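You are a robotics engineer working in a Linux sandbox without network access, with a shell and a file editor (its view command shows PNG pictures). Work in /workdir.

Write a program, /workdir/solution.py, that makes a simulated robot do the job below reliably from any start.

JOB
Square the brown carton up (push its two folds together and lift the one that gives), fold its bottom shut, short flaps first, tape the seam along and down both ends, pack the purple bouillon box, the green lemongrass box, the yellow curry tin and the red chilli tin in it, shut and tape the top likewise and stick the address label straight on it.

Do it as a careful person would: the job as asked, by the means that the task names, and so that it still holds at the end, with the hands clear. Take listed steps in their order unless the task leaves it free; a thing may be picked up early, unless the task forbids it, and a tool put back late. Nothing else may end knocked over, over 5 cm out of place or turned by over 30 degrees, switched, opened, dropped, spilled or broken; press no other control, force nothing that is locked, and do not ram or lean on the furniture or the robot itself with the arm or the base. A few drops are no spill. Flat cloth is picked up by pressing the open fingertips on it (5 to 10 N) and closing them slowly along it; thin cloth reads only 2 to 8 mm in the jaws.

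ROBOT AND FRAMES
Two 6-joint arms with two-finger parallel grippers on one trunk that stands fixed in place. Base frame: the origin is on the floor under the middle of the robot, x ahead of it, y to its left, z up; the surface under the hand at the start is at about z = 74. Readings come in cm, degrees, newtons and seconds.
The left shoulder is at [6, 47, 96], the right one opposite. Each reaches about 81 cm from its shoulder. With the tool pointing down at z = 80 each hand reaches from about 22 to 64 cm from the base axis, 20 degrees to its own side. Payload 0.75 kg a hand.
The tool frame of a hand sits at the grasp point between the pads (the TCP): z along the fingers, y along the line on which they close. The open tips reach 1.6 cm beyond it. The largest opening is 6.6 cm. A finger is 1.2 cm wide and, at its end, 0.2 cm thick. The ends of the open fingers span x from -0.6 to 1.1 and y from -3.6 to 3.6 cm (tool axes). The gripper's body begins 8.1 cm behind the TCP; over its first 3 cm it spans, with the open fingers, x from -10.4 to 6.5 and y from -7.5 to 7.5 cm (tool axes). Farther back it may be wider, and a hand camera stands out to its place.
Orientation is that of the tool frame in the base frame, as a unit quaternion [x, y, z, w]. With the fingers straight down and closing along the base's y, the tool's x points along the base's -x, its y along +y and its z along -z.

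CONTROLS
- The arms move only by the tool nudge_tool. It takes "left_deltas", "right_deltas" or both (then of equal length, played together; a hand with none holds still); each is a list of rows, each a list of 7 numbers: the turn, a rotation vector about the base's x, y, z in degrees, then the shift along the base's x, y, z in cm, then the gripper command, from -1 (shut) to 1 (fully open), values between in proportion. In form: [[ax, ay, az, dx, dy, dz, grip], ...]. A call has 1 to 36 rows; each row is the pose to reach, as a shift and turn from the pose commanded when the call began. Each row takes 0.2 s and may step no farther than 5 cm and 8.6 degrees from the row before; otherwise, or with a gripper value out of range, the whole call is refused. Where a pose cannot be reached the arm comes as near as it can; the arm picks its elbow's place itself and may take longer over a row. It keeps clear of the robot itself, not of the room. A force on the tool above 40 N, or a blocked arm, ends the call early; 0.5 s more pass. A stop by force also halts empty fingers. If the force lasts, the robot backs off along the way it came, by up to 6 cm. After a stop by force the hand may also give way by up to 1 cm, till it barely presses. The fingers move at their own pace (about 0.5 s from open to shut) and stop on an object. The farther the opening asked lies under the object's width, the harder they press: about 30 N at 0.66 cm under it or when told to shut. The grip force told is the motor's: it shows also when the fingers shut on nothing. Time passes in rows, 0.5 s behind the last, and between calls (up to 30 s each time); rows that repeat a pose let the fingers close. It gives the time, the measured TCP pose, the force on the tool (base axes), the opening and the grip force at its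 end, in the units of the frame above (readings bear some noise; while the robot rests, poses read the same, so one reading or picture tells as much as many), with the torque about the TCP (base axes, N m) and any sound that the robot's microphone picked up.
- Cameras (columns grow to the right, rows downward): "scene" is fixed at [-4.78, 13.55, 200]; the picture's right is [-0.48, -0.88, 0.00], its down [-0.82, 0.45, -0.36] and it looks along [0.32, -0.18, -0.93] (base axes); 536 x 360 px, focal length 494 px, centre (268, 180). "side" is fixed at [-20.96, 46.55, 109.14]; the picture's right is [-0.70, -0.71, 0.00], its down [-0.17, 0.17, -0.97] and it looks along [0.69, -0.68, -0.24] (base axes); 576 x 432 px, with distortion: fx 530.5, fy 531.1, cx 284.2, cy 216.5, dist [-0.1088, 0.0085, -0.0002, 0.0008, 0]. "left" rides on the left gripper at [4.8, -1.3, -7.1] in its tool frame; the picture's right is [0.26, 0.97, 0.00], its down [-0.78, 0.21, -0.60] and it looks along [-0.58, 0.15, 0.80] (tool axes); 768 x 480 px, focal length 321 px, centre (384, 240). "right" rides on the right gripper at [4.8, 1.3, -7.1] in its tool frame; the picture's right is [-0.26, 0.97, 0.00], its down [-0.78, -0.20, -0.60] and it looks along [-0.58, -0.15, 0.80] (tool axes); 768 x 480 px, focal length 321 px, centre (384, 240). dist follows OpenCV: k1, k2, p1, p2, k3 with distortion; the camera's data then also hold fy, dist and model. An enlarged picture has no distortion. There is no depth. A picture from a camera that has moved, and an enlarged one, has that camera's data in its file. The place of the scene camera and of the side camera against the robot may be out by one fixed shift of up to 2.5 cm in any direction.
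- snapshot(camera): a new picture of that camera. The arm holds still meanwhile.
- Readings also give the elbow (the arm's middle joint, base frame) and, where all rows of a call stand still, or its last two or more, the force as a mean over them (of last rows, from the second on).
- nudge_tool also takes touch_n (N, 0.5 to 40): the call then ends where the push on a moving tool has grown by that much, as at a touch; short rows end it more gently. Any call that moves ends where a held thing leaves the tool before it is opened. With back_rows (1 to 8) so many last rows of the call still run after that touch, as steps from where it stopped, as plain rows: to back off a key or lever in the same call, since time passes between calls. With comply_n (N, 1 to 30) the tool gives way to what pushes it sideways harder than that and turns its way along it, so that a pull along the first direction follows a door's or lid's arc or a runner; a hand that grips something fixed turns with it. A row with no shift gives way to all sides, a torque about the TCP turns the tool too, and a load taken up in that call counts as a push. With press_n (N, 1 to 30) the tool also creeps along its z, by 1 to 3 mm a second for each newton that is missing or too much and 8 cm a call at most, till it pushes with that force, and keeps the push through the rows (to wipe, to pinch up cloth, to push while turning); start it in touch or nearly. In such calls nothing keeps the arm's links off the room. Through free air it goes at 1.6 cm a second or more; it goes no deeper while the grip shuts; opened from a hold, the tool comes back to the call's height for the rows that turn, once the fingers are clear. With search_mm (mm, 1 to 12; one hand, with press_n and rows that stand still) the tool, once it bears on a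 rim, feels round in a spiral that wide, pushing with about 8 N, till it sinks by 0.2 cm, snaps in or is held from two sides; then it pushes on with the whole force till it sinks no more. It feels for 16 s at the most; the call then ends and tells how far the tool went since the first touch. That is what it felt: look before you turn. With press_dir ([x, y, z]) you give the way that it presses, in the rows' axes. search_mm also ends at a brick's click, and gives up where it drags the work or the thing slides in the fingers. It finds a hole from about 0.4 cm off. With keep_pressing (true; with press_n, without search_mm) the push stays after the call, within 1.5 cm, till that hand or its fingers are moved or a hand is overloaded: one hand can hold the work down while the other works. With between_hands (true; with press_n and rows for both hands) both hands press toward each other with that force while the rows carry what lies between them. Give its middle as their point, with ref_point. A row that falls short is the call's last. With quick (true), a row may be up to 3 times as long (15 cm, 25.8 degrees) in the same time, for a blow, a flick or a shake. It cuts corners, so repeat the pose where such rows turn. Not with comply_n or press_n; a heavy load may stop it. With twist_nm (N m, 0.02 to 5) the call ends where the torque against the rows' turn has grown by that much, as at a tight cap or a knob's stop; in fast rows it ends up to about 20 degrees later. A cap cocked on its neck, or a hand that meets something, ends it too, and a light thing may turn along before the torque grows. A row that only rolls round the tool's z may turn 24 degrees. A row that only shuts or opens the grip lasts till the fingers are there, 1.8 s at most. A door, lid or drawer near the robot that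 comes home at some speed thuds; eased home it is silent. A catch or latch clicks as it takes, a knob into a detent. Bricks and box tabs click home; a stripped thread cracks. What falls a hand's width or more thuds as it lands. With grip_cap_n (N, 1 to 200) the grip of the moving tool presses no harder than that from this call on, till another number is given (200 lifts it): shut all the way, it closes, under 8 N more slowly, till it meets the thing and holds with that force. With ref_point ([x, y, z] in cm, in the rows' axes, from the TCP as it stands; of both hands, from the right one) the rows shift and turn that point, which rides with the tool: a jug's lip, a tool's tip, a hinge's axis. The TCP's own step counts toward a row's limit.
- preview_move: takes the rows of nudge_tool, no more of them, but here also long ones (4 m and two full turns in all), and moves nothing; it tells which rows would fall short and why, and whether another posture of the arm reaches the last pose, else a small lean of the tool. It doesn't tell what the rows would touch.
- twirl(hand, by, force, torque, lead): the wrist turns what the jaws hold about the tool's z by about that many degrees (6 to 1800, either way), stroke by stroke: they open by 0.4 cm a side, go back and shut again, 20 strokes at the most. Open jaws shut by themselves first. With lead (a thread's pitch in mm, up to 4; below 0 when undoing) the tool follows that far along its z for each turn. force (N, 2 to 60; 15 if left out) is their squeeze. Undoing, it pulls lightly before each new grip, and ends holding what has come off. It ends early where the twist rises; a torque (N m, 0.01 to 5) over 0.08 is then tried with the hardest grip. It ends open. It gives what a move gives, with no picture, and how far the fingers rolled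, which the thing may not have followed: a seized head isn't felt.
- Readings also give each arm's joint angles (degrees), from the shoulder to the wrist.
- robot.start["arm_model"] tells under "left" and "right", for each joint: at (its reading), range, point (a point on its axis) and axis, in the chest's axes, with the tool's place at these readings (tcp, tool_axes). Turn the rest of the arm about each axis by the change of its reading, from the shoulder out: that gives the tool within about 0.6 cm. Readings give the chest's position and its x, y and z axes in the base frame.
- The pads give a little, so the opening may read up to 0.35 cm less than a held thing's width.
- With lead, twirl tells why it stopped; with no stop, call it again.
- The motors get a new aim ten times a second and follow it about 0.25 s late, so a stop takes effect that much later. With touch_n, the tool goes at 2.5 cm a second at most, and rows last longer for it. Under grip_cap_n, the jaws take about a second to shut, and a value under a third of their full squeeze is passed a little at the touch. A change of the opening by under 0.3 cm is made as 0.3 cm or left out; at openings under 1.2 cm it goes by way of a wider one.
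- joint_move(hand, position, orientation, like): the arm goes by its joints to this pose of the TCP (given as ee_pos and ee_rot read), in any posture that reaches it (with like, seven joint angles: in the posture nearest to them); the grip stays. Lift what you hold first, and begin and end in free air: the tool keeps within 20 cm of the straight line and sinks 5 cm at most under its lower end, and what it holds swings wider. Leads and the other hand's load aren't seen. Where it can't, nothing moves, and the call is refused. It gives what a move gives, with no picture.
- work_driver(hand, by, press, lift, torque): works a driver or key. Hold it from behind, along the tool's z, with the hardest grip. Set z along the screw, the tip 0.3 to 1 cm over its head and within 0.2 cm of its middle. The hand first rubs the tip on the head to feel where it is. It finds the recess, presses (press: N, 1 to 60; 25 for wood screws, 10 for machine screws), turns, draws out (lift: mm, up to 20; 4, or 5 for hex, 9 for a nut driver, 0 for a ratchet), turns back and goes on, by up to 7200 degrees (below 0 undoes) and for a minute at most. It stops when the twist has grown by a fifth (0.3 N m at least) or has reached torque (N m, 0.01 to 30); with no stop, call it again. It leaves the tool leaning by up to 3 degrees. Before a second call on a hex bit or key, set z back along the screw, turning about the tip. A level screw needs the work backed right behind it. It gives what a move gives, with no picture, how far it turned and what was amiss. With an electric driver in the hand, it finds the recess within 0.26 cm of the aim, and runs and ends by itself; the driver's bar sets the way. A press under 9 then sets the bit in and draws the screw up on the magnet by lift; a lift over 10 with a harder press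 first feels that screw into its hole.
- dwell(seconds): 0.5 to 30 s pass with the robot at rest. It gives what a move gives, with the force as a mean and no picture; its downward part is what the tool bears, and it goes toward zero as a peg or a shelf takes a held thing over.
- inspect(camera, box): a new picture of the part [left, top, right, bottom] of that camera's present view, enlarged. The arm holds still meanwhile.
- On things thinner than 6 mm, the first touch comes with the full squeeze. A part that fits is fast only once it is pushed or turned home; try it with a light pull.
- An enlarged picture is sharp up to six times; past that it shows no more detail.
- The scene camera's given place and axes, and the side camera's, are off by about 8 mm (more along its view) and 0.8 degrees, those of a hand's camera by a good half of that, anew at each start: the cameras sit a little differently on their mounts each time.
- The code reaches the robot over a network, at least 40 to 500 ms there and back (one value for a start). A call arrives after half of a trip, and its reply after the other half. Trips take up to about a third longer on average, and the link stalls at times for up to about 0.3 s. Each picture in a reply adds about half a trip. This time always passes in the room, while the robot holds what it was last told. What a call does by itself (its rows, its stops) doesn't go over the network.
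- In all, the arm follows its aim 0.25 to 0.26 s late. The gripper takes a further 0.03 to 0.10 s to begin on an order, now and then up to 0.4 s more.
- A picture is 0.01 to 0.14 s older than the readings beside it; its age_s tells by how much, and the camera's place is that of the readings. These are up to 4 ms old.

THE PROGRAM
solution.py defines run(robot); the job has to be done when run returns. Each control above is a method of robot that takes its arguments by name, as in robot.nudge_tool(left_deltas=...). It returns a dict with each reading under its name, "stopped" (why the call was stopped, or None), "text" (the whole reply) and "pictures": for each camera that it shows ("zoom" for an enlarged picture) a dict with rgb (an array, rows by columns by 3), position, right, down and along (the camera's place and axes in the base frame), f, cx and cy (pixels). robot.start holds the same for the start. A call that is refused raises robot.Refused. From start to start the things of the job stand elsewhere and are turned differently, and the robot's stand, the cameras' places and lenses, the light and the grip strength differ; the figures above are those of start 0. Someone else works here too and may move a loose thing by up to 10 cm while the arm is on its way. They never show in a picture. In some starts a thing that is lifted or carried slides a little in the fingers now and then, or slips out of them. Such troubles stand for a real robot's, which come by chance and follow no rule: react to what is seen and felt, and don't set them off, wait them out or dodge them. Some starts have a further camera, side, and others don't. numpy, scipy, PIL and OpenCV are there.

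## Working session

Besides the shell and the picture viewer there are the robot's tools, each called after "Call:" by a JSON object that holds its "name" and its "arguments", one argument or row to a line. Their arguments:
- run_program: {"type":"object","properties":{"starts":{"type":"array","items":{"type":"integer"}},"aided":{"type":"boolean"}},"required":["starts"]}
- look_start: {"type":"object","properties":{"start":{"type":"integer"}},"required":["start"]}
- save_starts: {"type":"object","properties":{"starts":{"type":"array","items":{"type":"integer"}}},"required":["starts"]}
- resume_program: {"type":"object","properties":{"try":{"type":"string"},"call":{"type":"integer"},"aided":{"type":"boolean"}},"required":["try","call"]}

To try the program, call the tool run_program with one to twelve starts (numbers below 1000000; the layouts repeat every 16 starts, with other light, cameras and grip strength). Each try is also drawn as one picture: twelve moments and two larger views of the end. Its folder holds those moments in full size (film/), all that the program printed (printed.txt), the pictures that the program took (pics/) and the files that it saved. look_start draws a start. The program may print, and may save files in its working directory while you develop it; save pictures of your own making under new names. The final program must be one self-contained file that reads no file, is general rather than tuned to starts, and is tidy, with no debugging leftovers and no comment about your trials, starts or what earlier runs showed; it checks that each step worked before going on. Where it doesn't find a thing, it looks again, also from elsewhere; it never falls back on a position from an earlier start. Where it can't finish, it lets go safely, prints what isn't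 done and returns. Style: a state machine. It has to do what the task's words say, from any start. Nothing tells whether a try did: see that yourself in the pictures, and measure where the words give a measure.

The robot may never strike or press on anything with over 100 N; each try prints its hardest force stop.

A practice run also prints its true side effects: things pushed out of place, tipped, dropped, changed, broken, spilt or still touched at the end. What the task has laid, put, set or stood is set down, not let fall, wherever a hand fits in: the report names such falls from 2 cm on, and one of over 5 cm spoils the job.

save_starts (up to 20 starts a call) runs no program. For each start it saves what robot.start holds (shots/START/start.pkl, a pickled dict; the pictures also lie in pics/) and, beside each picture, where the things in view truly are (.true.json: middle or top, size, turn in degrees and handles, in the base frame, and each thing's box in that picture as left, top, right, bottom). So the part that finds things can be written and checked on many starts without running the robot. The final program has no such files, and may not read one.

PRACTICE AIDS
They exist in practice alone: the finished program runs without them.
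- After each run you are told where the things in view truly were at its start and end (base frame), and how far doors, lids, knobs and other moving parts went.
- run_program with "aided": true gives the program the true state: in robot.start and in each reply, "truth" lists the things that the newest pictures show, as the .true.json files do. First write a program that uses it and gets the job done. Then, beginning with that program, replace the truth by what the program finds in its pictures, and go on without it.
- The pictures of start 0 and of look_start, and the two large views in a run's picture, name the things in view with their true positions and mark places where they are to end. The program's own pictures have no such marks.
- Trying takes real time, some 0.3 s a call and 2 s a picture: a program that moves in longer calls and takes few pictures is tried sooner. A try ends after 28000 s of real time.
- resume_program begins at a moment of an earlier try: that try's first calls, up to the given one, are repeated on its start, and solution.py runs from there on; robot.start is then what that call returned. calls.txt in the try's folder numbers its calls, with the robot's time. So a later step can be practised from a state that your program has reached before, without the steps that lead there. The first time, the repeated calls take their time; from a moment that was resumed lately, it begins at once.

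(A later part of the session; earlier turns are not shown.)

View /workdir/tmp/m.png

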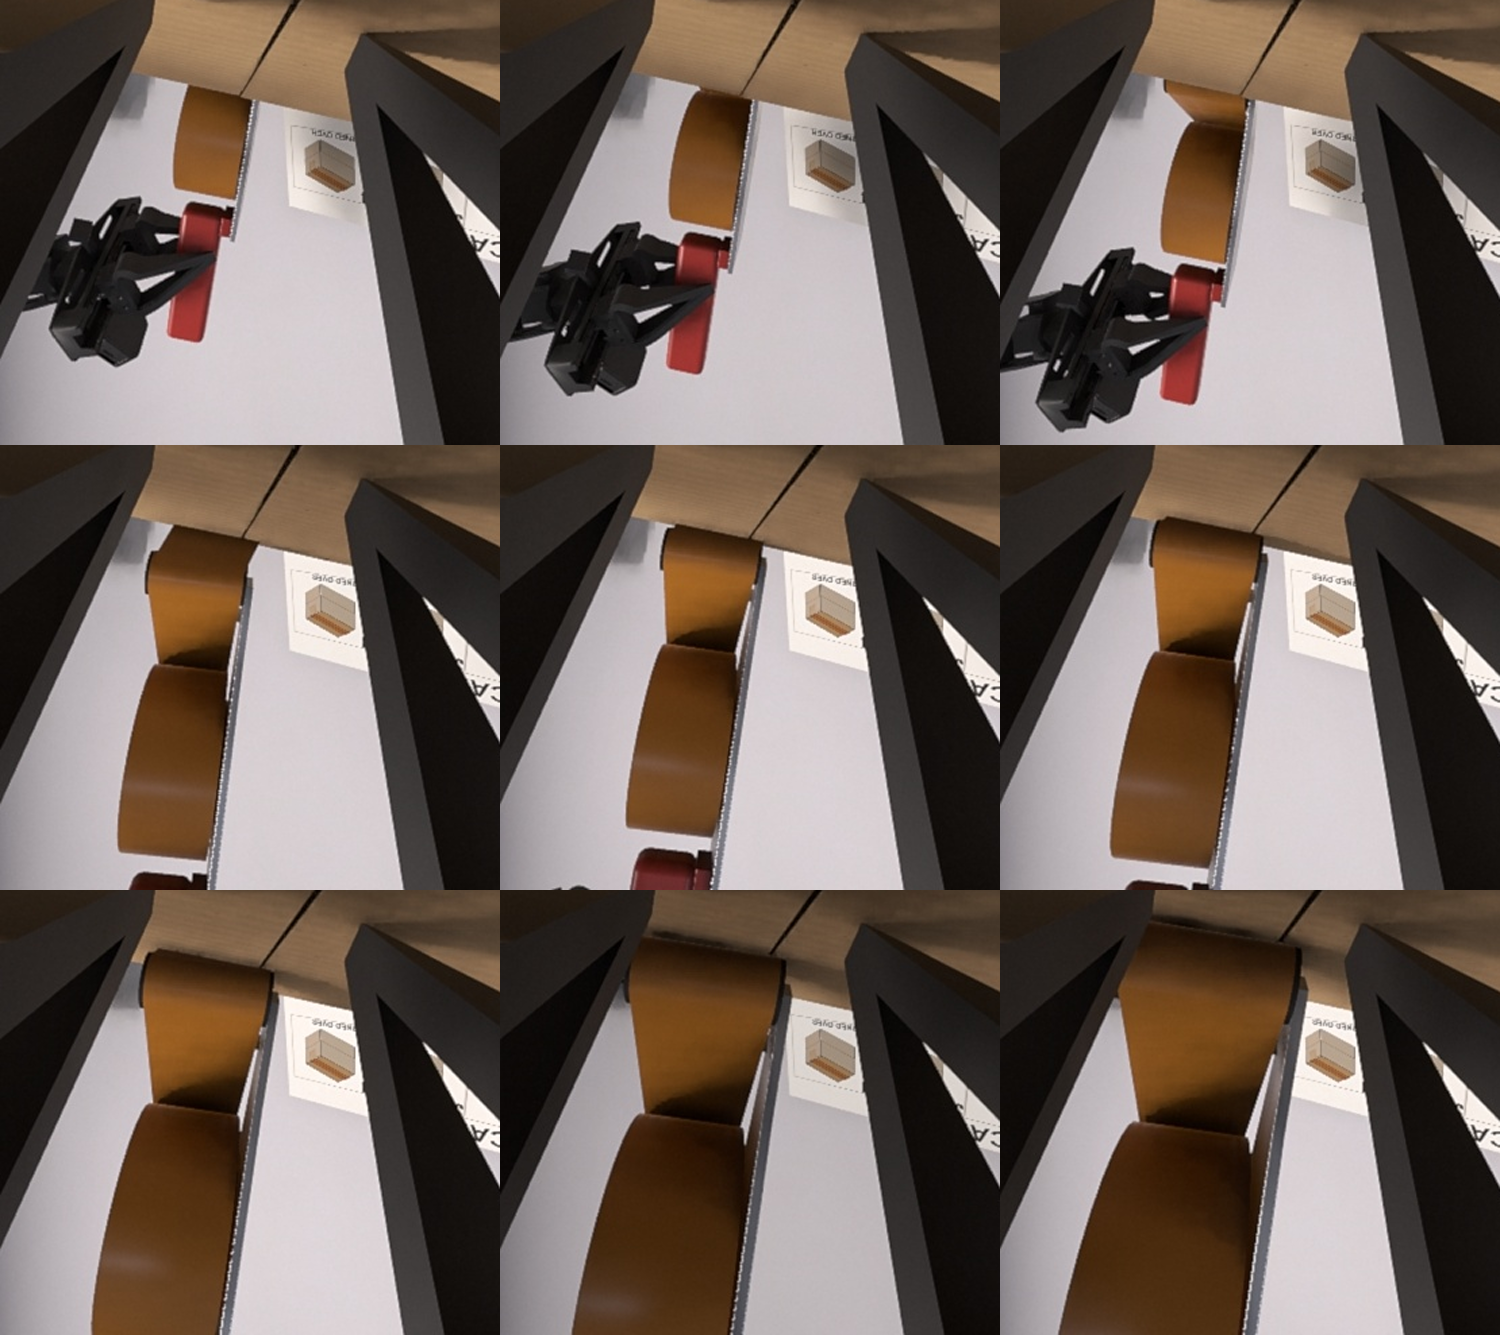

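```bash
cd /workdir && ls && wc -l src/* && cat src/p6_job.py
```

```text
__pycache__
base.py
build.py
devhook.py
dry.py
ed.py
eyes.py
flip.py
layout.py
lg.py
lib.py
mont.py
pics
pnp.py
runs
shots
solution.py
src
start0
steps.py
tl.sh
tmp
xl.sh
  163 src/p1_geometry.py
  335 src/p2_arms.py
  270 src/p3_vision.py
  217 src/p4_things.py
  209 src/p5_bench.py
  749 src/p6_job.py
 1943 total


# ------------------------------------------------------------------- the job

TASKS = ('square the carton', 'fold its bottom', 'tape its bottom', 'pack the goods', 'fold its top', 'tape its top', 'stick the label on')
PINCH_U, SCOOP_TILT, SCOOP_DEPTH, TUBE, BENT = 13.0, 50, 2.3, 25.2, 7
TAPE_PUSH, TAPE_TAIL = 8.5, 4.7


class Job(Bench):
    """Each state is a method that does one step, checks it and names the next state."""

    # Where to go on after trouble in a state, if not in the same one.
    AFTER_TROUBLE = dict(calibrate='survey', stand_up='make_room', square='make_room', long_flaps='short_flaps',
                         fetch_gun='hold_shut', tape='hold_shut', return_gun='check_tape', check_tape='hold_shut')

    def __init__(self, robot):
        super().__init__(robot)
        self.done, self.depth, self.gun_home, self.gun_grip, self.sag = 0, None, None, None, None

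    def run(self, state='survey'):
        troubles = []
        while state:
            try:
                state = getattr(self, state)()
            except (Trouble, self.hands.robot.Refused) as trouble:
                print(f'{state}: {trouble}')
                troubles.append((state, self.done, len(self.packed)))
                self.let_go()
                if troubles.count(troubles[-1]) > 4 or len(troubles) > 20:
                    print('Not done: ' + ', '.join(TASKS[self.done:]) + '.')
                    return
                state = self.AFTER_TROUBLE.get(state, state)
        print('The carton is packed, taped and labelled.')

    def let_go(self):
        """Put down what is held, open the hands and take them away; each part is tried whatever the others do."""
        def clear(arm):
            arm.held = np.zeros((0, 3))
            arm.goal = arm.pose
            arm.grip(min(OPEN, arm.width + 2.5), grip_cap_n=200)
            if self.hands.room(arm, arm.q) < 3:
                back = shifted(arm.goal, -4 * arm.goal[:3, 2])
                arm.move([back, shifted(back, Z * 6)], cm=1.5, loaded=True)
        put_back, self.put_back = self.put_back, None
        for step in [put_back] * bool(put_back) + [lambda: clear(self.right), lambda: clear(self.left),
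                                                   lambda: self.park(self.right), lambda: self.park(self.left)]:
            try:
                step()
            except (Trouble, self.hands.robot.Refused) as trouble:
                print(f'while letting go: {trouble}')

    # Looking round

    def survey(self):
        self.eyes.forget()
        self.hands.obstacles = {'unseen': [block(np.eye(4), (19, 85), (-100, 100), (0, 84))]}
        self.park(self.left, self.right)
        for view in self.views(self.flat.region, self.hands.arms):
            place = self.flat.seek(view)
            if place is not None:
                self.eyes.errors[30:] = place
                if self.eyes.calibrate(view if view.arm else self.eyes.scene(at(on_table(*place), FLAT_CARTON), 9), FLAT_CARTON):
                    return 'calibrate'
        raise Trouble('did not find the flat carton')

    def calibrate(self):
        """Picture the carton from widely different postures, which shows each joint's offset."""
        middle, rng = at(on_table(*self.eyes.errors[30:]), (7.5, 0, 0)), self.hands.rng
        for arm in self.hands.arms:
            postures = []
            while len(postures) < 40:
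                eye = middle + rng.uniform((max(-24, 21 - middle[0]), -25, 22), (14, 25, 38)) + Y * 8 * arm.sign
                T = arm.look_pose(eye, middle + rng.normal(0, (4, 4, 0)), heading(rng.uniform(0, 360)) + Z * rng.uniform(-0.3, 0.5))
                postures += [q for q in arm.postures(T) if arm.margin(q) > 8 and abs(q[3]) < 120 and self.hands.room(arm, q) > 5][:1]
            spread, chosen = np.array(postures) * (1, 1, 1, 0.6, 1, 0.3), [0]
            while len(chosen) < 9:
                chosen.append(int(np.linalg.norm(spread[:, None] - spread[chosen], axis=2).min(1).argmax()))
            fitted = 0
            while chosen:
                k = min(chosen, key=lambda k: np.abs(postures[k] - arm.q).sum())
                chosen.remove(k)
                arm.travel(postures[k])
                self.hands.call('dwell', seconds=0.5)
                fitted += self.eyes.calibrate(self.eyes.hand(arm), FLAT_CARTON)
            self.park(arm)
            if fitted < 6:
                raise Trouble(f'the {arm.side} camera\'s pictures of the carton do not agree')
        return 'take_stock'

    def take_stock(self):
        for things in ([self.flat], self.goods + [self.label], [self.gun]):
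            self.locate(things, self.hands.arms)
        del self.hands.obstacles['unseen']
        self.edge = min(thing.points[:, 0].min() for thing in self.goods + [self.flat])
        self.work = V(np.clip(self.edge + 11.5, 40, 41), -14.5, -46)
        return 'make_room'

    # Squaring the carton

    @staticmethod
    def scoop_pose(T, v, z):
        return T @ tip_pose(aim(tilt(Y, SCOOP_TILT), X), V(PINCH_U, v, z), 3.5)

    @staticmethod
    def raising(T, table, *stages):
        """Tool poses under the carton's near edge, by its angle, by how far its far edge has slid on and by the opening."""
        return [T @ pose(aim(tilt(Y, min(SCOOP_TILT, 92 - BENT - a)), X), V(PINCH_U, 12.7 + slid, table + 0.5) - TUBE * V(0, cosd(a), -sind(a)))
                @ pose(p=(0, -width / 2, SCOOP_DEPTH - TIP)) for a, slid, width in stages]

    def scoop_path(self, T):
        return [self.scoop_pose(T, -13.8, z) for z in (8, 0)] + self.raising(T, 0, (5, 0, OPEN), (45, 1, 0), (90, -13, 0))

    def holding_down(self, T, blocks):
        """The left hand's way down onto the flat carton, as near to the right hand as it reaches, or None."""
        for x, y in ((3, -2), (1, -3), (-1, -4), (-3, -4)):
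            p = at(T, (x, y, 1.2))
            for lean in (25, 35, 44):
                path = [tip_pose(aim(tilt((p - self.left.shoulder) * (1, 1, 0), lean), -Z), p + Z * z) for z in (7, 0)]
                if self.hands.allows(self.left, path, blocks, OPEN):
                    return path
        return None

    def sweep(self, place):
        """Places that the flat carton passes on its way to a new one."""
        return [place_of(blend(self.flat.posed(self.flat.place) @ pose(p=7.5 * X), on_table(*place) @ pose(p=7.5 * X), t) @ pose(p=-7.5 * X))
                for t in np.linspace(0, 1, 5)]

    def in_the_way(self, blocks):
        return [good for good in self.goods if distance(blocks, at(good.pose, good.hull)).min() < 0.4]

    def scoop_place(self):
        """The nearest place of the flat carton at which the right hand has room to scoop it up."""
        rim = grid(*self.flat.extents[0][:2], (1, 1), 9)[::9]
        fixed, now = self.gun.blocks() + self.label.blocks(), at(self.flat.pose, rim)
        low, high = np.minimum(now.min(0), (0, -49, 0)), np.maximum(now.max(0), (63, 20, 99))
        room = min(0.8, distance(fixed, now).min() - 0.05)
        moves = [(np.hypot(x, y) + 0.3 * abs(a), x, y, a) for x in np.arange(-9, 18, 1.5) for y in np.arange(-12, 13, 1.5) for a in range(-24, 41, 4)]
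        best = None
        for cost, x, y, a in sorted(moves):
            if best and cost > best[0]:
                break
            middle = at(self.flat.pose, 7.5 * X) + (x, y, 0)
            place = place_of(pose(turn(Z, self.flat.place[2] + a), middle) @ pose(p=-7.5 * X))
            T, spare = on_table(*place), 0.9 * (cost > 0)
            start = self.scoop_pose(T, -13.8, 0)
            hand = at(start, self.right.shapes[-1])
            if min(start[0, 3] - self.edge + 1.5, distance(FURNITURE[1:], hand).min() + 0.3, distance(fixed, hand).min() - 0.5) < spare:
                continue
            if self.right.plan(self.scoop_path(T))[0] < 5 + spare * 3 or not self.holding_down(shifted(T, -Y * spare), fixed):
                continue
            way = self.sweep(place)
            swept = np.vstack([at(on_table(*p), rim) for p in way])
            if distance(fixed, swept).min() > room and (swept >= low - 0.1).all() and (swept <= high + 0.1).all():
                blocks = [b for p in way[1:] if cost > 0 for b in self.flat.blocks(p)] + [block(T, (2, 22), (-28, -12), (0, 5))]
                cost += 7 * len(self.in_the_way(blocks))
                if not best or cost < best[0]:
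                    best = cost, place, blocks
        if not best:
            raise Trouble('no room to pick the carton up')
        return best[1:]

    def make_room(self):
        """Clear the goods from where the carton is worked on, and draw it to where it can be picked up."""
        self.park(self.left, self.right)
        self.locate([self.flat] + self.goods, self.hands.arms)
        place, needed = self.scoop_place()
        needed += [block(on_table(*self.work), (-15, 15), (-15, 15), (0, 18), 15)]
        blocking = self.in_the_way(needed) or [good for good in self.goods if not self.gettable(good, good.place)]
        if blocking:
            if not any(self.move_aside(good, needed) for good in blocking):
                raise Trouble('no free place for the goods')
            return 'make_room'
        if norm(place - self.flat.place) < 0.1:
            return 'stand_up'
        arm, old = self.right, self.flat.place
        away = bearing(at(self.flat.pose, 7.5 * X) - arm.shoulder) - old[2]
        K = tip_pose(aim(tilt(heading(away), 15), -heading(away)), V(7.5, 0, 1.0))
        arm.grip(OPEN, hold=0)
        arm.goto([shifted(self.flat.pose @ K, Z * 6), on_table(*place) @ K])
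        self.sight(self.flat, arm)
        arm.move(shifted(self.flat.pose @ K, Z * 1.0))
        arm.feel(-Z, 3)
        sink = arm.goal[2, 3] - (self.flat.pose @ K)[2, 3] - 0.3
        arm.move([shifted(on_table(*p) @ K, Z * sink) for p in self.sweep(place)], cm=1, deg=3, loaded=True)
        arm.shift(Z * 7, loaded=True)
        self.park(arm)
        self.locate([self.flat], self.hands.arms)
        if norm(self.flat.place - place) > 0.7 * norm(old - place) + 0.7:
            raise Trouble('the carton did not follow the hand')
        return 'make_room'

    def stand_up(self):
        """While the left hand holds the carton down, slide a finger under its back flap; raise it on its far edge and grip it."""
        left, arm = self.hands.arms
        self.hands.move({}, {left: OPEN, arm: OPEN}, hold=0)
        arm.goto(self.scoop_path(self.flat.pose))
        self.sight(self.flat, arm)
        hold = self.holding_down(self.flat.pose, self.hands.blocks(['carton']))
        if not hold:
            raise Trouble('no place to hold the carton down')
        left.goto(hold)
        left.move(shifted(hold[1], Z * 0.8), cm=2)
        left.feel(-Z, 3.5)
        press = -Z * 2.3 + unit((left.shoulder - left.tip) * (1, 1, 0)) * 1.3
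        left.shift(press, cm=0.8, loaded=True)
        self.sight(self.flat, arm)
        T = self.flat.pose
        arm.move(self.scoop_pose(T, -13.8, 0.8), cm=2)
        table = at(arm.feel(-Z, 3), (0, 3.5, TIP))[2] - TABLE
        scoop = lambda *steps: [self.scoop_pose(T, v, table + z) for v, z in steps]
        arm.move(scoop((-13.8, 0.25), (-11.8, 0.3)), cm=0.35, loaded=True)
        arm.move(scoop((-11.5, 1.8), (-10.7, 4.5)), cm=0.4, hold=10, loaded=True)
        arm.move(scoop((-11.3, 1.0), (-10.3, 0.7)), cm=0.7, loaded=True)
        if arm.lag @ T[:3, 1] > 0.9:
            raise Trouble('the finger did not get under the flap')
        left.move([shifted(left.goal, -1.3 * press), shifted(left.goal, Z * 10 - press)], cm=1.5, loaded=True)
        self.park(left)
        stages = [(a, a / 45, np.interp(a, (10, 33, 37), (OPEN, 1.3, 0))) for a in np.linspace(6, 39, 18)]
        stages += stages[-1:] * 3
        arm.play(self.raising(T, table, *stages), [width for *_, width in stages], loaded=True)
        if not 0.06 < arm.width < 0.55:
            raise Trouble('the back flap is not between the fingers')
        rise = self.raising(T, table, (55, -2, 0), (70, -7, 0), (90, -13, 0))
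        arm.move([shifted(R, Z * z) for R, z in zip(rise, (1, 2.5, 2.5))], cm=2, loaded=True, carrying=True)
        arm.shift(Z * (TABLE + TUBE - 1.5 - arm.tip[2]), cm=0.7, loaded=True)
        arm.grip(1.4)
        arm.shift(-Z * 2.3, cm=0.6, loaded=True)
        arm.grip(0, hold=2)
        if arm.width < 0.06:
            raise Trouble('missed the flap')
        self.depth = TABLE + TUBE - arm.tip[2]
        del self.hands.obstacles['carton']
        return 'square'

    def square(self):
        """With the carton in the air, push its left fold round until the creases stay square; then set it down."""
        left, right = self.hands.arms
        tip_level = TABLE + TUBE - self.depth
        back = pose(turn(Z, -45), (43, -11, TABLE + 7))
        held = lambda T: T @ tip_pose(aim(tilt(-Y, BENT), X), V(0, (FLAP - self.depth) * sind(BENT), tip_level - TABLE))
        right.move([shifted(blend(right.goal, held(back), 0.15), Z * 5), held(back)], carrying=True)
        self.hands.obstacles['carton'] = [block(back, (-25, 14), (-1.5, 1.5), (0, TUBE))]

        def post(angle, off=0.0):
            along, out = -heading(angle), heading(angle + 90)
            pointing = -60 + 0.45 * (wrap(bearing(-out) - 45) + 60)
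            return tip_pose(aim(heading(pointing), -Z), at(back, -9 * X + 11 * along + (0.4 + off) * out + Z * (TUBE - 9)))
        left.grip(0, hold=0)
        left.goto([shifted(post(0, 8), Z * 6), post(0, 6)] + [post(a) for a in range(0, 140, 20)])
        left.move([post(0, 6), post(0, 1)])
        self.box, first = Box((0, 0, -45), 88, False), 0
        for _ in range(3):
            left.move([post(a) for a in np.linspace(first, 152, 12)], cm=2, hold=5, loaded=True)
            left.move([post(a) for a in np.linspace(152, 85, 6)[1:]] + [post(80, 3)], loaded=True)
            first = 80
        left.move(post(80, 8))
        down = on_table(*self.work) @ pose(p=(-2, 7.68, 0))
        self.hands.move({left: shifted(left.goal, V(-3, 14, 4)), right: held(down)}, cm=1.5, loaded=True)
        right.grip(4)
        right.move(down @ tip_pose(aim(tilt(Y, 20), X), Z * (TUBE + 3)), loaded=True)
        self.box = Box(self.work, 88, False)
        self.note(self.box)
        self.park(left, right)
        self.see_box()
        if abs(self.box.state[3] - 90) > 9:
            raise Trouble('the carton is not square')
        self.done = 1
        return 'short_flaps'

    # Folding

    def pinch_flap(self, arm, k, x, leans, goal=None, angles=()):
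        """Take hold of a flap in a way that lets the hand carry the carton to a goal and turn the flap to the angles.
        Gives the tool's pose in the hinge's frame as a function of the flap's angle."""
< truncated lines 308-489 >
... 0, a, 0) for a in (sorted(range(-24, 25, 2), key=abs) if wide else [0])])
        fit = Fit(views, 'tape', model, start, (0.6, 0.3, 0.6, 1.5, 3, 1.5), 16)
        if fit.share < 0.25 or fit.count < 30:
            raise Trouble('cannot see how the gun hangs')
        self.gun_grip = inv(nudged(fit.x, np.zeros(3)) @ G)
        self.right.held = at(inv(self.gun_grip), GUN_TAPE.reshape(-1, 3)[::3])

    def roll(self, *waypoints, borne=False, cm=0.6, deg=3):
        """Move the roller through places given as for with_gun; unless the carton bears it, note the arm's sag."""
        self.right.move([shifted(self.with_gun(*w), Z * self.sag) for w in waypoints], cm=cm, deg=deg, loaded=True, carrying=True)
        if not borne:
            self.sag = self.right.lag[2]

    def bear(self, x, z, lean):
        """Press the roller on an end wall until the wrist feels enough to make the tape stick; gives the push."""
        arm, way, axis = self.right, -np.sign(x), self.box.pose[:3, 1]
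        self.roll((x - way, z, lean), cm=1)
        free, push = arm.moment @ axis, TAPE_PUSH
        for _ in range(3):
            self.roll((x, z, lean, way * push), cm=0.8)
            felt = way * (arm.moment @ axis - free) / (arm.pose[2, 3] - TABLE - self.box.top - z)
            LOG('    felt', felt, 'push', push, 'lag', self.box.pose[:3, :3].T @ arm.lag)
            if felt > TAPE_PUSH - 0.8:
                break
            push += 1
        return way * push

    def tape(self):
        """Roll the tape up the right wall, along the seam and down the left wall, then tip the blade into it."""
        left, right = self.hands.arms
        top, end = self.box.pose @ pose(p=Z * self.box.top), 11 + BOARD + 1.2
        left.shift(-Z * 1.2, cm=1, loaded=True)
        self.roll((end + 2.5, -4, -30), cm=1.5)
        push = self.bear(end, -TAPE_TAIL, -30)
        self.roll((end, -2, -30, push))
        self.roll((end, 0.3, -30, push), (end - 0.5, 2.5, -15), (10, 2.2, 5), borne=True, deg=4)
        self.roll((10, -1, 5), (1, -1, 5), borne=True)
        brace = lambda camera, y, z: top @ tip_pose(aim(tilt(V(0.45, -1, 0), 52), camera * V(1, 0.45, 0)), V(-4, y, z), camera * OPEN / 2)
        way = lambda camera: [brace(camera, 11, 7), brace(camera, 8, 2.5), brace(camera, 5.3, 1.2), brace(camera, 5.8, -3.3)]
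        left.move([shifted(left.goal, Z * 8), shifted(left.goal, top[:3, :3] @ V(-4, 6, 11))], OPEN, cm=1.5, loaded=True)
        camera = left.choose((1, -1), way)
        left.goto(way(camera))
        left.move(way(camera)[1:], cm=1.2, loaded=True)
        self.roll((-10.2, -1, 8), (-10.2, 1.8, 8), borne=True)
        self.roll((-end - 0.5, 1.8, 58), (-end - 1, -0.8, 58), cm=2, deg=5)
        self.roll((-end, -0.8, 58, 7), (-end - 1, -1, 58), borne=True, cm=0.8)
        push = self.bear(-end, -2.4, 58)
        self.roll((-end, -TAPE_TAIL, 58, push))
        for lean in (40, 32, 24, 16):
            self.roll((-end, -TAPE_TAIL, lean, push / 2), borne=True)
            if 'snap' in self.hands.heard:
                break
        else:
            raise Trouble('the blade did not cut the tape')
        self.roll((-14.5, -4.5, 35), (-15, 2.5, 42), cm=1.5, deg=6)
        left.move(way(camera)[2::-1], loaded=True)
        return 'return_gun'

    def lay_gun(self):
        """Set the gun's nose on the table where it lay, and lower the handle."""
        arm, home = self.right, self.gun_home
        if arm.width < 1.4:
            raise Trouble('the gun has slipped from the hand')
        x = at(inv(self.box.pose), at(arm.pose @ inv(self.gun_grip), ROLLER))[0]
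        out = min(4, 46 - norm((home[:3, 3] - arm.shoulder)[:2]))
        lay = [shifted(home, home[:3, 0] * s + Z * (z - 3)) for s, z in
               ((out, 26), (out, 19.5), (out - 3.4, 16.3), (out - 6.5, 12), ((out - 6.5) / 2, 7.3), (0, 3.2))]
        over = [self.with_gun(max(x, -11), 4, 25 * (x < 0)), self.with_gun(max(x, 0), 4, 0), self.with_gun(14, 4, 0)]
        arm.move(over + self.gun_lift(home)[-2:2:-1] + lay[:1], deg=8, loaded=True, carrying=True)
        arm.move(lay[1:], cm=1.5, loaded=True, carrying=True)
        arm.held = np.zeros((0, 3))
        arm.grip(OPEN)
        arm.shift(Z * 11, loaded=True)
        self.gun.place = place_of(home @ pose(np.diag([1, -1, -1]), HANDLE * (-1, 1, 0)))
        self.note(self.gun)

    def return_gun(self):
        self.park(self.left)
        self.put_back = None
        self.lay_gun()
        self.park(self.right)
        self.locate([self.gun], [self.right])
        return 'check_tape'

    def check_tape(self):
        box = self.box
        self.see_box()
        seam = at(box.pose, [(x, y, box.top) for x in np.arange(-10.5, 11, 0.5) for y in (-0.7, 0.7)])
        aside = box.pose[:3, 1] * 4.7
        shares = [coverage(self.eyes.scene(box.points), seam, aside)]
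        self.hands.move({}, {arm: OPEN for arm in self.hands.arms}, hold=0)
        for arm in self.hands.arms:
            end = at(box.pose, [(-11.35 * arm.sign, y, box.top - z) for z in (0.8, 1.6, 2.4, 3.2) for y in (-0.7, 0.7)])
            sides = [box.pose[:3, :3] @ V(-x * arm.sign, y, 14) for x in (11, 16) for y in (-6, 0, 6)]
            shares.append(coverage(self.peek(arm, end.mean(0), sides), end, aside))
            self.park(arm)
        if None in shares or shares[0] < 0.93 or min(shares) < 0.85:
            raise Trouble('the tape does not cover the seam and both ends')
        self.done = 6 if box.upright else 3
        return 'stick_label' if box.upright else 'turn_over'

    def hold_shut(self):
        """After trouble with the taping: press the long flaps down again for another strip."""
        box, left = self.box, self.left
        self.see_box()
        press = lambda x, z: box.pose @ tip_pose(aim(tilt(X, 45), -X), V(x, 0, box.top + z))
        left.grip(OPEN, hold=0)
        left.goto([press(-5, 8), press(-6.3, -3)])
        left.move([press(-5, 0.5), press(-6.3, -3)], cm=1, hold=3, loaded=True)
        self.check_shut()
        self.see_box(left)
        return 'fetch_gun'

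    # Turning over and packing

    def turn_over(self):
        """Clasp two opposite edges, roll the carton over about the line between the hands and set it down."""
        box, corner = self.box, V(11.35 - 3.3 * sind(40), 3.3 * cosd(40) - 7.85, 0)
        spot, last = V(self.work[0], self.work[1] + 1.5), -88
        self.see_box()

        def clasp(arm, middle, line, roll, pitch, press):
            B = pose(turn(heading(line), roll) @ turn(Z, line - bearing(corner)), middle)
            inward = arm.sign * heading(-40)
            R = B[:3, :3] @ aim(inward, Z)
            return tip_pose(turn(np.cross(Z, R[:, 2]), 90 - pitch) @ R, at(B, -arm.sign * corner + inward * press))

        def legs(way):
            a, b, c = at(box.pose, Z * 11.5), V(43, -8, TABLE + 23), V(*spot, TABLE + 6.4)
            line = box.state[2] + bearing(corner)
            return [[(a + Z * 5, line, 0, 50, -5.5), (a, line, 0, 50, -4.5)], [(a, line, 0, 50, 1.3)],
                    [(a + Z * 5, line, 0, 50, 1.3), (b, -85, 0, 90, 1.6)], [(b, -85, way * r, 90, 1.6) for r in range(30, 181, 30)],
                    [(c + Z * 7, last, 180, 50, 1.3), (c, last, 180, 50, 1.3)],
                    [(c, last, 180, 50, -1), (c + Z * 2, last, 180, 48, -4.5), (c + Z * 8, last, 180, 48, -7)]]
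        path = lambda arm, way: [clasp(arm, *x) for leg in legs(way) for x in leg]
        way = max((1, -1), key=lambda way: min(arm.plan(path(arm, way))[0] for arm in self.hands.arms))
        self.hands.move({}, {arm: OPEN for arm in self.hands.arms}, hold=0)
        for arm in self.hands.arms:
            arm.goto(path(arm, way))
        self.see_box(*self.hands.arms)
        for k, (leg, cm) in enumerate(zip(legs(way), (2, 1, 2, 2, 1.5, 1.5))):
            self.hands.move({arm: [clasp(arm, *x) for x in leg] for arm in self.hands.arms}, cm=cm, deg=6, loaded=k > 0)
        self.box = Box((*spot, last + bearing(corner)), 90, True)
        self.note(self.box)
        return 'open_top'

    def open_top(self):
        """Bend the long flaps outward, so that the hand fits in."""
        left, right = self.hands.arms
        box = self.box
        self.park(left, right)
        self.see_box()
        self.centre_box()
        pinches = {right: (FRONT, self.pinch_flap(right, FRONT, 3, (-30, -15, 0, 15, 30), angles=(-55,))),
                   left: (BACK, self.pinch_flap(left, BACK, 5, (45,), angles=(-55,)))}
        flare = lambda angles, r=5.3, **how: self.hands.move(
            {arm: [box.hinge(k) @ shifted(pinch(a, r), Y * min(0, a + 20) / 15 * (arm is left)) for a in angles]
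             for arm, (k, pinch) in pinches.items()}, loaded=True, **how)
        flare((-20, -37, -55), deg=5, hold=6)
        flare((-37, -24))
        self.hands.move({}, {left: 4, right: 4}, loaded=True)
        flare((-24,), 12.5)
        box.flaps[[FRONT, BACK]] = -24
        self.note(box)
        self.park(left, right)
        self.see_box()
        if box.flaps[[FRONT, BACK]].max() > -14:
            raise Trouble('the top does not stay open')
        return 'pack'

    def packing_path(self, good, K, facing, roll):
        """Tool poses down into the carton: the boxes lie side by side in its middle, clear of the short flaps' swing,
        and each tin stands on a box. The hand rolls to reach a side while its body stays between the flaps."""
        under = next((g for g in self.packed if g.row == good.row), None) if good.round else None
        x, y = at(inv(self.box.pose), under.pose[:3, 3])[:2] * (1, good.row) if under else (0, 3.25)
        path = []
        for z, share in ((19.5 - good.level, 0), (8, 0), (4, 1), (0, 1)):
            T = pose(turn(X, roll * good.row * share) @ turn(Z, facing - bearing(K[:3, 0])))
            foot = V(np.clip(x, -0.5, 0.5), np.clip(y, 3, 4) * good.row * share, good.level + z - at(T, good.hull)[:, 2].min())
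            path.append(self.box.pose @ shifted(T, foot) @ K)
        return path

    def pack(self):
        arm, box, good = self.right, self.box, self.loose[0]
        self.park(self.left, self.right)
        self.see_box()
        if self.find_inside(good, arm, glance=True):
            return 'pack' if self.loose else 'short_flaps'
        self.locate(self.loose, self.hands.arms)
        grasps = list(self.packing_grasps(good, good.place))
        if not grasps:
            self.bring_in_reach(good)
            return 'pack'
        K = arm.choose(grasps, lambda K: [good.pose @ K])
        self.take(good, arm, K)
        good.level = self.floor_for(good)

        def worth(how):
            path = self.packing_path(good, K, *how)
            hand = np.vstack([at(T, arm.shapes[round(good.width + 1)]) for T in dense(path, 1.5)])
            return min(distance(box.shell(), hand).min(), 1.5) - how[1] / 40 + min(arm.plan(path)[0], 5)
        try:
            how = max([(facing, roll) for facing in (0, 180) for roll in range(4, 21, 2)], key=worth)
            arm.goto(self.packing_path(good, K, *how))
            self.check_grip(good, arm)
            self.see_box(arm)
            path = self.packing_path(good, K, *how)
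            arm.move(path[0])
            arm.settle(path[0], 1)
            path = [shifted(T, arm.lag) for T in path]
            arm.move(path[1], cm=2, carrying=True)
            arm.move(path[2:], cm=1.2, loaded=True, carrying=True)
        finally:
            good.level = 0.0
        self.release(good, arm)
        arm.move(path[2::-1], cm=2, loaded=True)
        if not self.find_inside(good, arm):
            raise Trouble(f'the {good.name} is not in the carton')
        return 'pack' if self.loose else 'short_flaps'

    def floor_for(self, good):
        return 2 * BOARD + sum(g.height for g in self.packed if g.row == good.row)

    def find_inside(self, good, arm, glance=False):
        """Look into the carton for a good; one that is found there counts as packed."""
        x, y = self.box.state[:2]
        target = V(x, y, TABLE + 3)
        view = self.eyes.scene(self.box.points) if glance else self.peek(arm, target, [Z * 31 + heading(a) * 2 for a in (0, 180)])
        good.level = self.floor_for(good)
        place = good.seek(view, (x - 10, x + 10, y - 10, y + 10))
        if place is None or (np.abs(at(inv(self.box.pose), V(*place[:2], 0))[:2]) > (10, 6.5)).any():
            good.level = 0.0
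            return False
        good.place = place
        good.fit([view], place)
        self.hands.obstacles.pop(good.name, None)
        self.packed.append(good)
        self.done = 3 if self.loose else 4
        return True

    # The label

    def stick_label(self):
        """Draw the label off its feeder, lay it along the back flap and dab it down with the other hand."""
        left, right = self.hands.arms
        box, label = self.box, self.label
        self.see_box()
        self.locate([label], self.hands.arms)
        flat_hand = aim(tilt(X, 65), -Y)
        end = lambda x, z=0.0: label.pose @ tip_pose(flat_hand, V(x - 5.7, 0, 7.5 + z))
        left.grip(3.5, hold=0)
        left.goto([end(-5, 3), end(-3), end(1.3), end(-8, 15)])
        self.sight(label, left)
        left.move(end(-2.5))
        left.settle(end(-2.5), 1)
        left.shift(label.pose[:3, 0] * 3.8, cm=1)
        left.grip(0)
        left.move([end(-2, 1.5), end(-6, 6), end(-8, 15)], cm=0.9, loaded=True)
        top = lambda: box.pose @ pose(p=(0, 3, box.top))
        lay = lambda x, z: top() @ tip_pose(flat_hand, V(x, 0, z))
        dab = lambda x, z: top() @ tip_pose(aim(tilt(V(-1, 1, 0), 25), -Y), V(x, 0, z))
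        right.grip(0, hold=0)
        right.goto([dab(11, 9), dab(3, 0), dab(-4, 0)])
        left.held = grid((-4, 4), (-7, 7), (2, 12), 3)
        left.goto([lay(-2.5, 13), lay(-4.4, 0.6)])
        self.see_box(right, needed=False)
        left.move(lay(-2.5, 11))
        left.move([lay(-2.5, 6.3), lay(-3.5, 4), lay(-4.4, 0.6)], cm=0.8, loaded=True)
        left.held = np.zeros((0, 3))
        right.move([dab(3.8, 3), dab(3.8, -0.6), dab(3.8, -0.6), dab(3.8, 1.5), dab(0, 1.5), dab(0, -0.6)], cm=1.2, loaded=True)
        left.grip(0.8)
        left.move(lay(-8, 1.2), cm=0.5, loaded=True)
        left.move(lay(-14, 6))
        for x in (-2.5, -4.6):
            right.move([shifted(right.goal, Z * 2.1), dab(x, 1.5), dab(x, -0.6)], cm=1.2, loaded=True)
        right.shift(Z * 8, loaded=True)
        self.park(left, right)
        return 'check_label'

    def check_label(self):
        box, label = self.box, self.label
        self.see_box()
        label.level = box.top - 7.5
        if not label.fit([self.eyes.scene(box.points)], place_of(box.pose @ pose(p=3 * Y)), 2.0, 25):
            raise Trouble('the label is not on the carton')
        if abs(wrap(label.place[2] - box.state[2])) > 6:
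            raise Trouble('the label is askew')
        self.done = 7
        return None


def run(robot):
    Job(robot).run()
```

```bash
cd /workdir && sed -n 305,492p src/p6_job.py
```

```text
        left, right = self.hands.arms
        box = self.box
        if box.flaps[FRONT] > 30:
            return 'long_flaps'
        self.see_box()
        self.centre_box()
        if box.flaps[RIGHT] < 8:
            pinch = self.pinch_flap(right, RIGHT, 0, (0,), angles=(50,))
            hinge = box.hinge(RIGHT)
            right.move([hinge @ pinch(a) for a in (17, 34, 50)], deg=6, hold=2, loaded=True)
            right.move([hinge @ pinch(a) for a in (35, 20)], hold=0, loaded=True)
            right.grip(OPEN, hold=0)
            right.move(shifted(hinge @ pinch(10), Z * 4.5), loaded=True)
            box.flaps[RIGHT] = 20
            self.see_box(right)
        self.hands.move({}, {left: OPEN, right: OPEN}, hold=0)
        ready = lambda camera, first, out: [fingertip(on_flap(first, r, 1.2, -1.5 * camera), camera, out) for r in (10.5, 5.6)]
        stop = lambda camera, off: fingertip(V(-1.5 * camera, -0.45 - off, -1.2), camera, 35)
        first = {LEFT: min(box.flaps[LEFT], 0) - 8, RIGHT: min(box.flaps[RIGHT], 20) - 8}
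        paths = {(right, RIGHT): lambda c: ready(c, first[RIGHT], 20) + [T for _, T, _ in tuck(c, first[RIGHT], 20)],
                 (left, LEFT): lambda c: [shifted(stop(c, 3), Z * 3), stop(c, 0)] + [T for _, T, _ in tuck(c, first[LEFT], 35)]}
        camera = {}
        for (arm, k), path in paths.items():
            placed = lambda c: [box.hinge(k) @ T for T in path(c)]
            camera[k] = arm.choose((1, -1), placed)
            arm.goto(placed(camera[k]))
        self.see_box(left, right)
        self.hands.move({left: [box.hinge(LEFT) @ stop(camera[LEFT], off) for off in (2, 0)],
                         right: box.hinge(RIGHT) @ ready(camera[RIGHT], first[RIGHT], 20)[1]}, cm=1.5)
        way_back = {}
        for arm, k, out in ((right, RIGHT, 20), (left, LEFT, 35)):
            if arm is left:
                box.flaps[RIGHT] = 90
                self.see_box(left, needed=False)
                left.move([box.hinge(k) @ T for T in (stop(camera[k], 1.5), ready(camera[k], first[k], out)[1])], loaded=True)
            rows = [(a, box.hinge(k) @ T, width) for a, T, width in tuck(camera[k], first[k], out)]
            _, poses, widths = zip(*rows + rows[-1:] * 4)
            arm.play(poses, widths, loaded=True)
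            rows = [row[1:] for row in rows[::-1] if row[0] >= 88]
            way_back[arm] = rows + [(shifted(rows[-1][0], Z * z), OPEN) for z in (2, 4, 6, 7)]
        self.hands.call('dwell', seconds=4)
        self.hands.play({arm: [T for T, _ in rows] for arm, rows in way_back.items()},
                        {arm: [w for _, w in rows] for arm, rows in way_back.items()}, loaded=True)
        box.flaps[[LEFT, RIGHT]] = 87
        self.hands.move({left: shifted(left.goal, Z * 3 - 7 * box.hinge(LEFT)[:3, 1]), right: shifted(right.goal, Z * 2 - 5 * box.hinge(RIGHT)[:3, 1] - 2 * box.pose[:3, 1])})
        views = self.see_box(left, right)
        box.flaps[[LEFT, RIGHT]] = [box.short_flap_angle(k, views) for k in (LEFT, RIGHT)]
        LOG('    short flaps', box.flaps)
        if box.flaps[[LEFT, RIGHT]].min() < 78:
            raise Trouble('a short flap has sprung back')
        return 'long_flaps'

    def long_flaps(self):
        """The left hand holds the back flap while the right one shuts the front flap; then it shuts its own and holds both down."""
        left, right = self.hands.arms
        box = self.box

        def front(a, off=0.1):
            p = on_flap(a, np.interp(a, (50, 90), (5.5, 5.3)), off, 1.5) + give(a, 2.2)
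            return box.hinge(FRONT) @ fingertip(p, -1, np.interp(a, (50, 90), (22, 28)))

        def back(p, roll, width):
            R = aim(tilt(-X, 45), X)
            return box.hinge(BACK) @ tip_pose(turn(X, -roll) @ R, p + 5 * X, -np.sign(R[1, 1]) * width / 2)
        pinch = lambda a: back(on_flap(a, 5.3, -BOARD / 2) + Y * max(a, 0) / 60, a, 0)
        push = [(V(0, y, z), roll, width) for y, z, roll, width in
                ((6.1, 2.3, 54, 0.9), (6.5, 2.0, 48, 1.5), (6.9, 1.7, 42, 2.1), (7.1, 1.3, 36, 2.7), (7.1, 0.9, 30, 3.3), (7.1, 0.4, 24, 3.9),
                 (7.0, -0.1, 18, 4.5), (6.8, -0.7, 12, 4.5), (6.5, -1.3, 6, 4.5), (6.1, -2.0, 0, 4.5), (5.6, -2.6, 0, 4.5), (5.3, -3, 0, 4.5))]
        box.flaps[[FRONT, BACK]] = np.minimum(box.flaps[[FRONT, BACK]], 50)
        self.centre_box()
        self.hands.move({}, {left: 5, right: OPEN}, hold=0)
        a, b = min(box.flaps[FRONT], 45), min(box.flaps[BACK], 45)
        right.goto([front(a, 4), front(a), front(45), front(90)])
        left.goto([pinch(b) @ pose(p=-6.5 * Z), pinch(b), pinch(60), back(*push[-1])])
        self.see_box(left, right)
        a, b = min(box.flaps[FRONT], 45), min(box.flaps[BACK], 45)
        self.hands.move({left: pinch(b), right: front(a, 1.5)}, cm=1.5)
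        left.grip(0)
        if left.width < 0.06:
            raise Trouble('missed the back flap')
        left.move(pinch(min(b, 2)), loaded=True)
        right.move([front(x) for x in np.r_[np.arange(a, 88, 15), 90, 96]], cm=0.8, loaded=True)
        if norm(right.lag) > 2.5:
            raise Trouble('the front flap is stuck')
        box.flaps[[FRONT, BACK]] = 90, 0
        self.see_box(left, needed=False)
        self.hands.move({left: [pinch(x) for x in (15, 30, 45, 60)], right: front(96)}, deg=6, loaded=True)
        box.flaps[BACK] = 30
        push += push[-1:] * 3
        left.play([back(*row) for row in push], [width for *_, width in push], loaded=True)
        box.flaps[:] = 90
        self.check_shut()
        right.shift(Z * 10 - 3 * box.pose[:3, 1], loaded=True)
        self.note(box)
        self.park(right)
        self.see_box(left)
        self.done = 5 if box.upright else 2
        return 'fetch_gun'

    def check_shut(self):
        """The left hand, which presses on the seam, must have come to rest at the height of shut flaps."""
        if abs(self.left.tip[2] - TABLE - self.box.top - 0.2) > 1:
            raise Trouble('the long flaps are not shut')

    # Taping

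    def gun_lift(self, home):
        """From the grip on the lying gun's handle: up, half round so that the camera is below, and tilted out."""
        arm, box = self.right, self.box
        grip, R = home[:3, 3], home[:3, :3]
        radial = unit((grip - arm.shoulder) * (1, 1, 0))
        above, aside = arm.shoulder + radial * 38 + Z * 21, at(box.pose, (21, -3, box.top + 22))
        path = [pose(R, grip + (above - grip) * (1 - cosd(a), 1 - cosd(a), sind(a))) for a in (20, 40, 60, 90)]
        total = (box.state[2] - 90 - bearing(R[:, 0])) % 360 - 360 * (np.cross(radial, R[:, 0])[2] < 0)
        path += [pose(turn(Z, total * k / 4) @ R, above + (aside - above) * k / 8) for k in range(1, 5)]
        return path + [pose(box.pose[:3, :3] @ aim(tilt(Y, 55), -Y), aside)]

    def fetch_gun(self):
        """Lift the gun by its handle, so that it hangs nose down, and measure how it hangs."""
        arm, gun = self.right, self.gun
        self.locate([gun], [arm])
        grip = lambda twist: gun.pose @ pose(aim(-Z, heading(twist)), HANDLE + Z * (GUN_LEVEL + 0.1))
        path = lambda twist: [shifted(grip(twist), Z * 9), grip(twist)] + self.gun_lift(grip(twist))
        twist = max(range(-16, 17, 2), key=lambda twist: min(arm.plan(path(twist))[0], 4) - abs(twist) / 10)
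        arm.grip(OPEN, hold=0)
        arm.goto(path(twist))
        self.sight(gun, arm)
        arm.move(grip(twist), cm=1.5)
        arm.grip(0, grip_cap_n=200)
        if not 1.4 < arm.width < 3:
            raise Trouble('missed the gun\'s handle')
        self.gun_home, self.put_back = grip(twist), self.lay_gun
        self.gun_grip = pose(aim(V(1, 0, -1), X), HANDLE - Z * 0.4)
        arm.move(self.gun_lift(self.gun_home), deg=8, loaded=True, carrying=True)
        del self.hands.obstacles[gun.name]
        for wide in (True, False):
            arm.move(self.with_gun(18, 2.5, -5), cm=2.5, deg=4, hold=3, loaded=True, carrying=True)
            self.see_gun(wide)
        self.sag = arm.lag[2]
        return 'tape'

    def with_gun(self, x, z, lean, push=0.0):
        """Tool pose that sets the roller at x and z and has it push along the seam; arm, wrist and pads give under that."""
        T = gun_pose(x, z, lean) @ self.gun_grip
        moment = push * (T[2, 3] - z) + 1.6 * (x - T[0, 3])
        return self.box.pose @ pose(turn(Y, -0.06 * moment) @ T[:3, :3], T[:3, 3] + V(0.39 * push, 0.14 * abs(push), self.box.top))

    def see_gun(self, wide):
        """Fit the gun's pose in the hand; it swivels about the line between the pads."""
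        tool, G = self.right.pose, inv(self.gun_grip)
        views = [self.eyes.hand(self.left), self.eyes.scene(at(tool @ G, GUN_TAPE), 8)]
        model = lambda x: at(tool @ nudged(x, np.zeros(3)) @ G, GUN_TAPE)
        start = likeliest(views, 'tape', model, [V(0, 0, 0, 0, a, 0) for a in (sorted(range(-24, 25, 2), key=abs) if wide else [0])])
        fit = Fit(views, 'tape', model, start, (0.6, 0.3, 0.6, 1.5, 3, 1.5), 16)
        if fit.share < 0.25 or fit.count < 30:
            raise Trouble('cannot see how the gun hangs')
        self.gun_grip = inv(nudged(fit.x, np.zeros(3)) @ G)
        self.right.held = at(inv(self.gun_grip), GUN_TAPE.reshape(-1, 3)[::3])

    def roll(self, *waypoints, borne=False, cm=0.6, deg=3):
        """Move the roller through places given as for with_gun; unless the carton bears it, note the arm's sag."""
        self.right.move([shifted(self.with_gun(*w), Z * self.sag) for w in waypoints], cm=cm, deg=deg, loaded=True, carrying=True)
        if not borne:
            self.sag = self.right.lag[2]

    def bear(self, x, z, lean):
        """Press the roller on an end wall until the wrist feels enough to make the tape stick; gives the push."""
        arm, way, axis = self.right, -np.sign(x), self.box.pose[:3, 1]
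        self.roll((x - way, z, lean), cm=1)
        free, push = arm.moment @ axis, TAPE_PUSH
        for _ in range(3):
            self.roll((x, z, lean, way * push), cm=0.8)
            felt = way * (arm.moment @ axis - free) / (arm.pose[2, 3] - TABLE - self.box.top - z)
            LOG('    felt', felt, 'push', push, 'lag', self.box.pose[:3, :3].T @ arm.lag)
            if felt > TAPE_PUSH - 0.8:
                break
            push += 1
        return way * push

    def tape(self):
        """Roll the tape up the right wall, along the seam and down the left wall, then tip the blade into it."""
        left, right = self.hands.arms
        top, end = self.box.pose @ pose(p=Z * self.box.top), 11 + BOARD + 1.2
        left.shift(-Z * 1.2, cm=1, loaded=True)
        self.roll((end + 2.5, -4, -30), cm=1.5)
        push = self.bear(end, -TAPE_TAIL, -30)
        self.roll((end, -2, -30, push))
        self.roll((end, 0.3, -30, push), (end - 0.5, 2.5, -15), (10, 2.2, 5), borne=True, deg=4)
```

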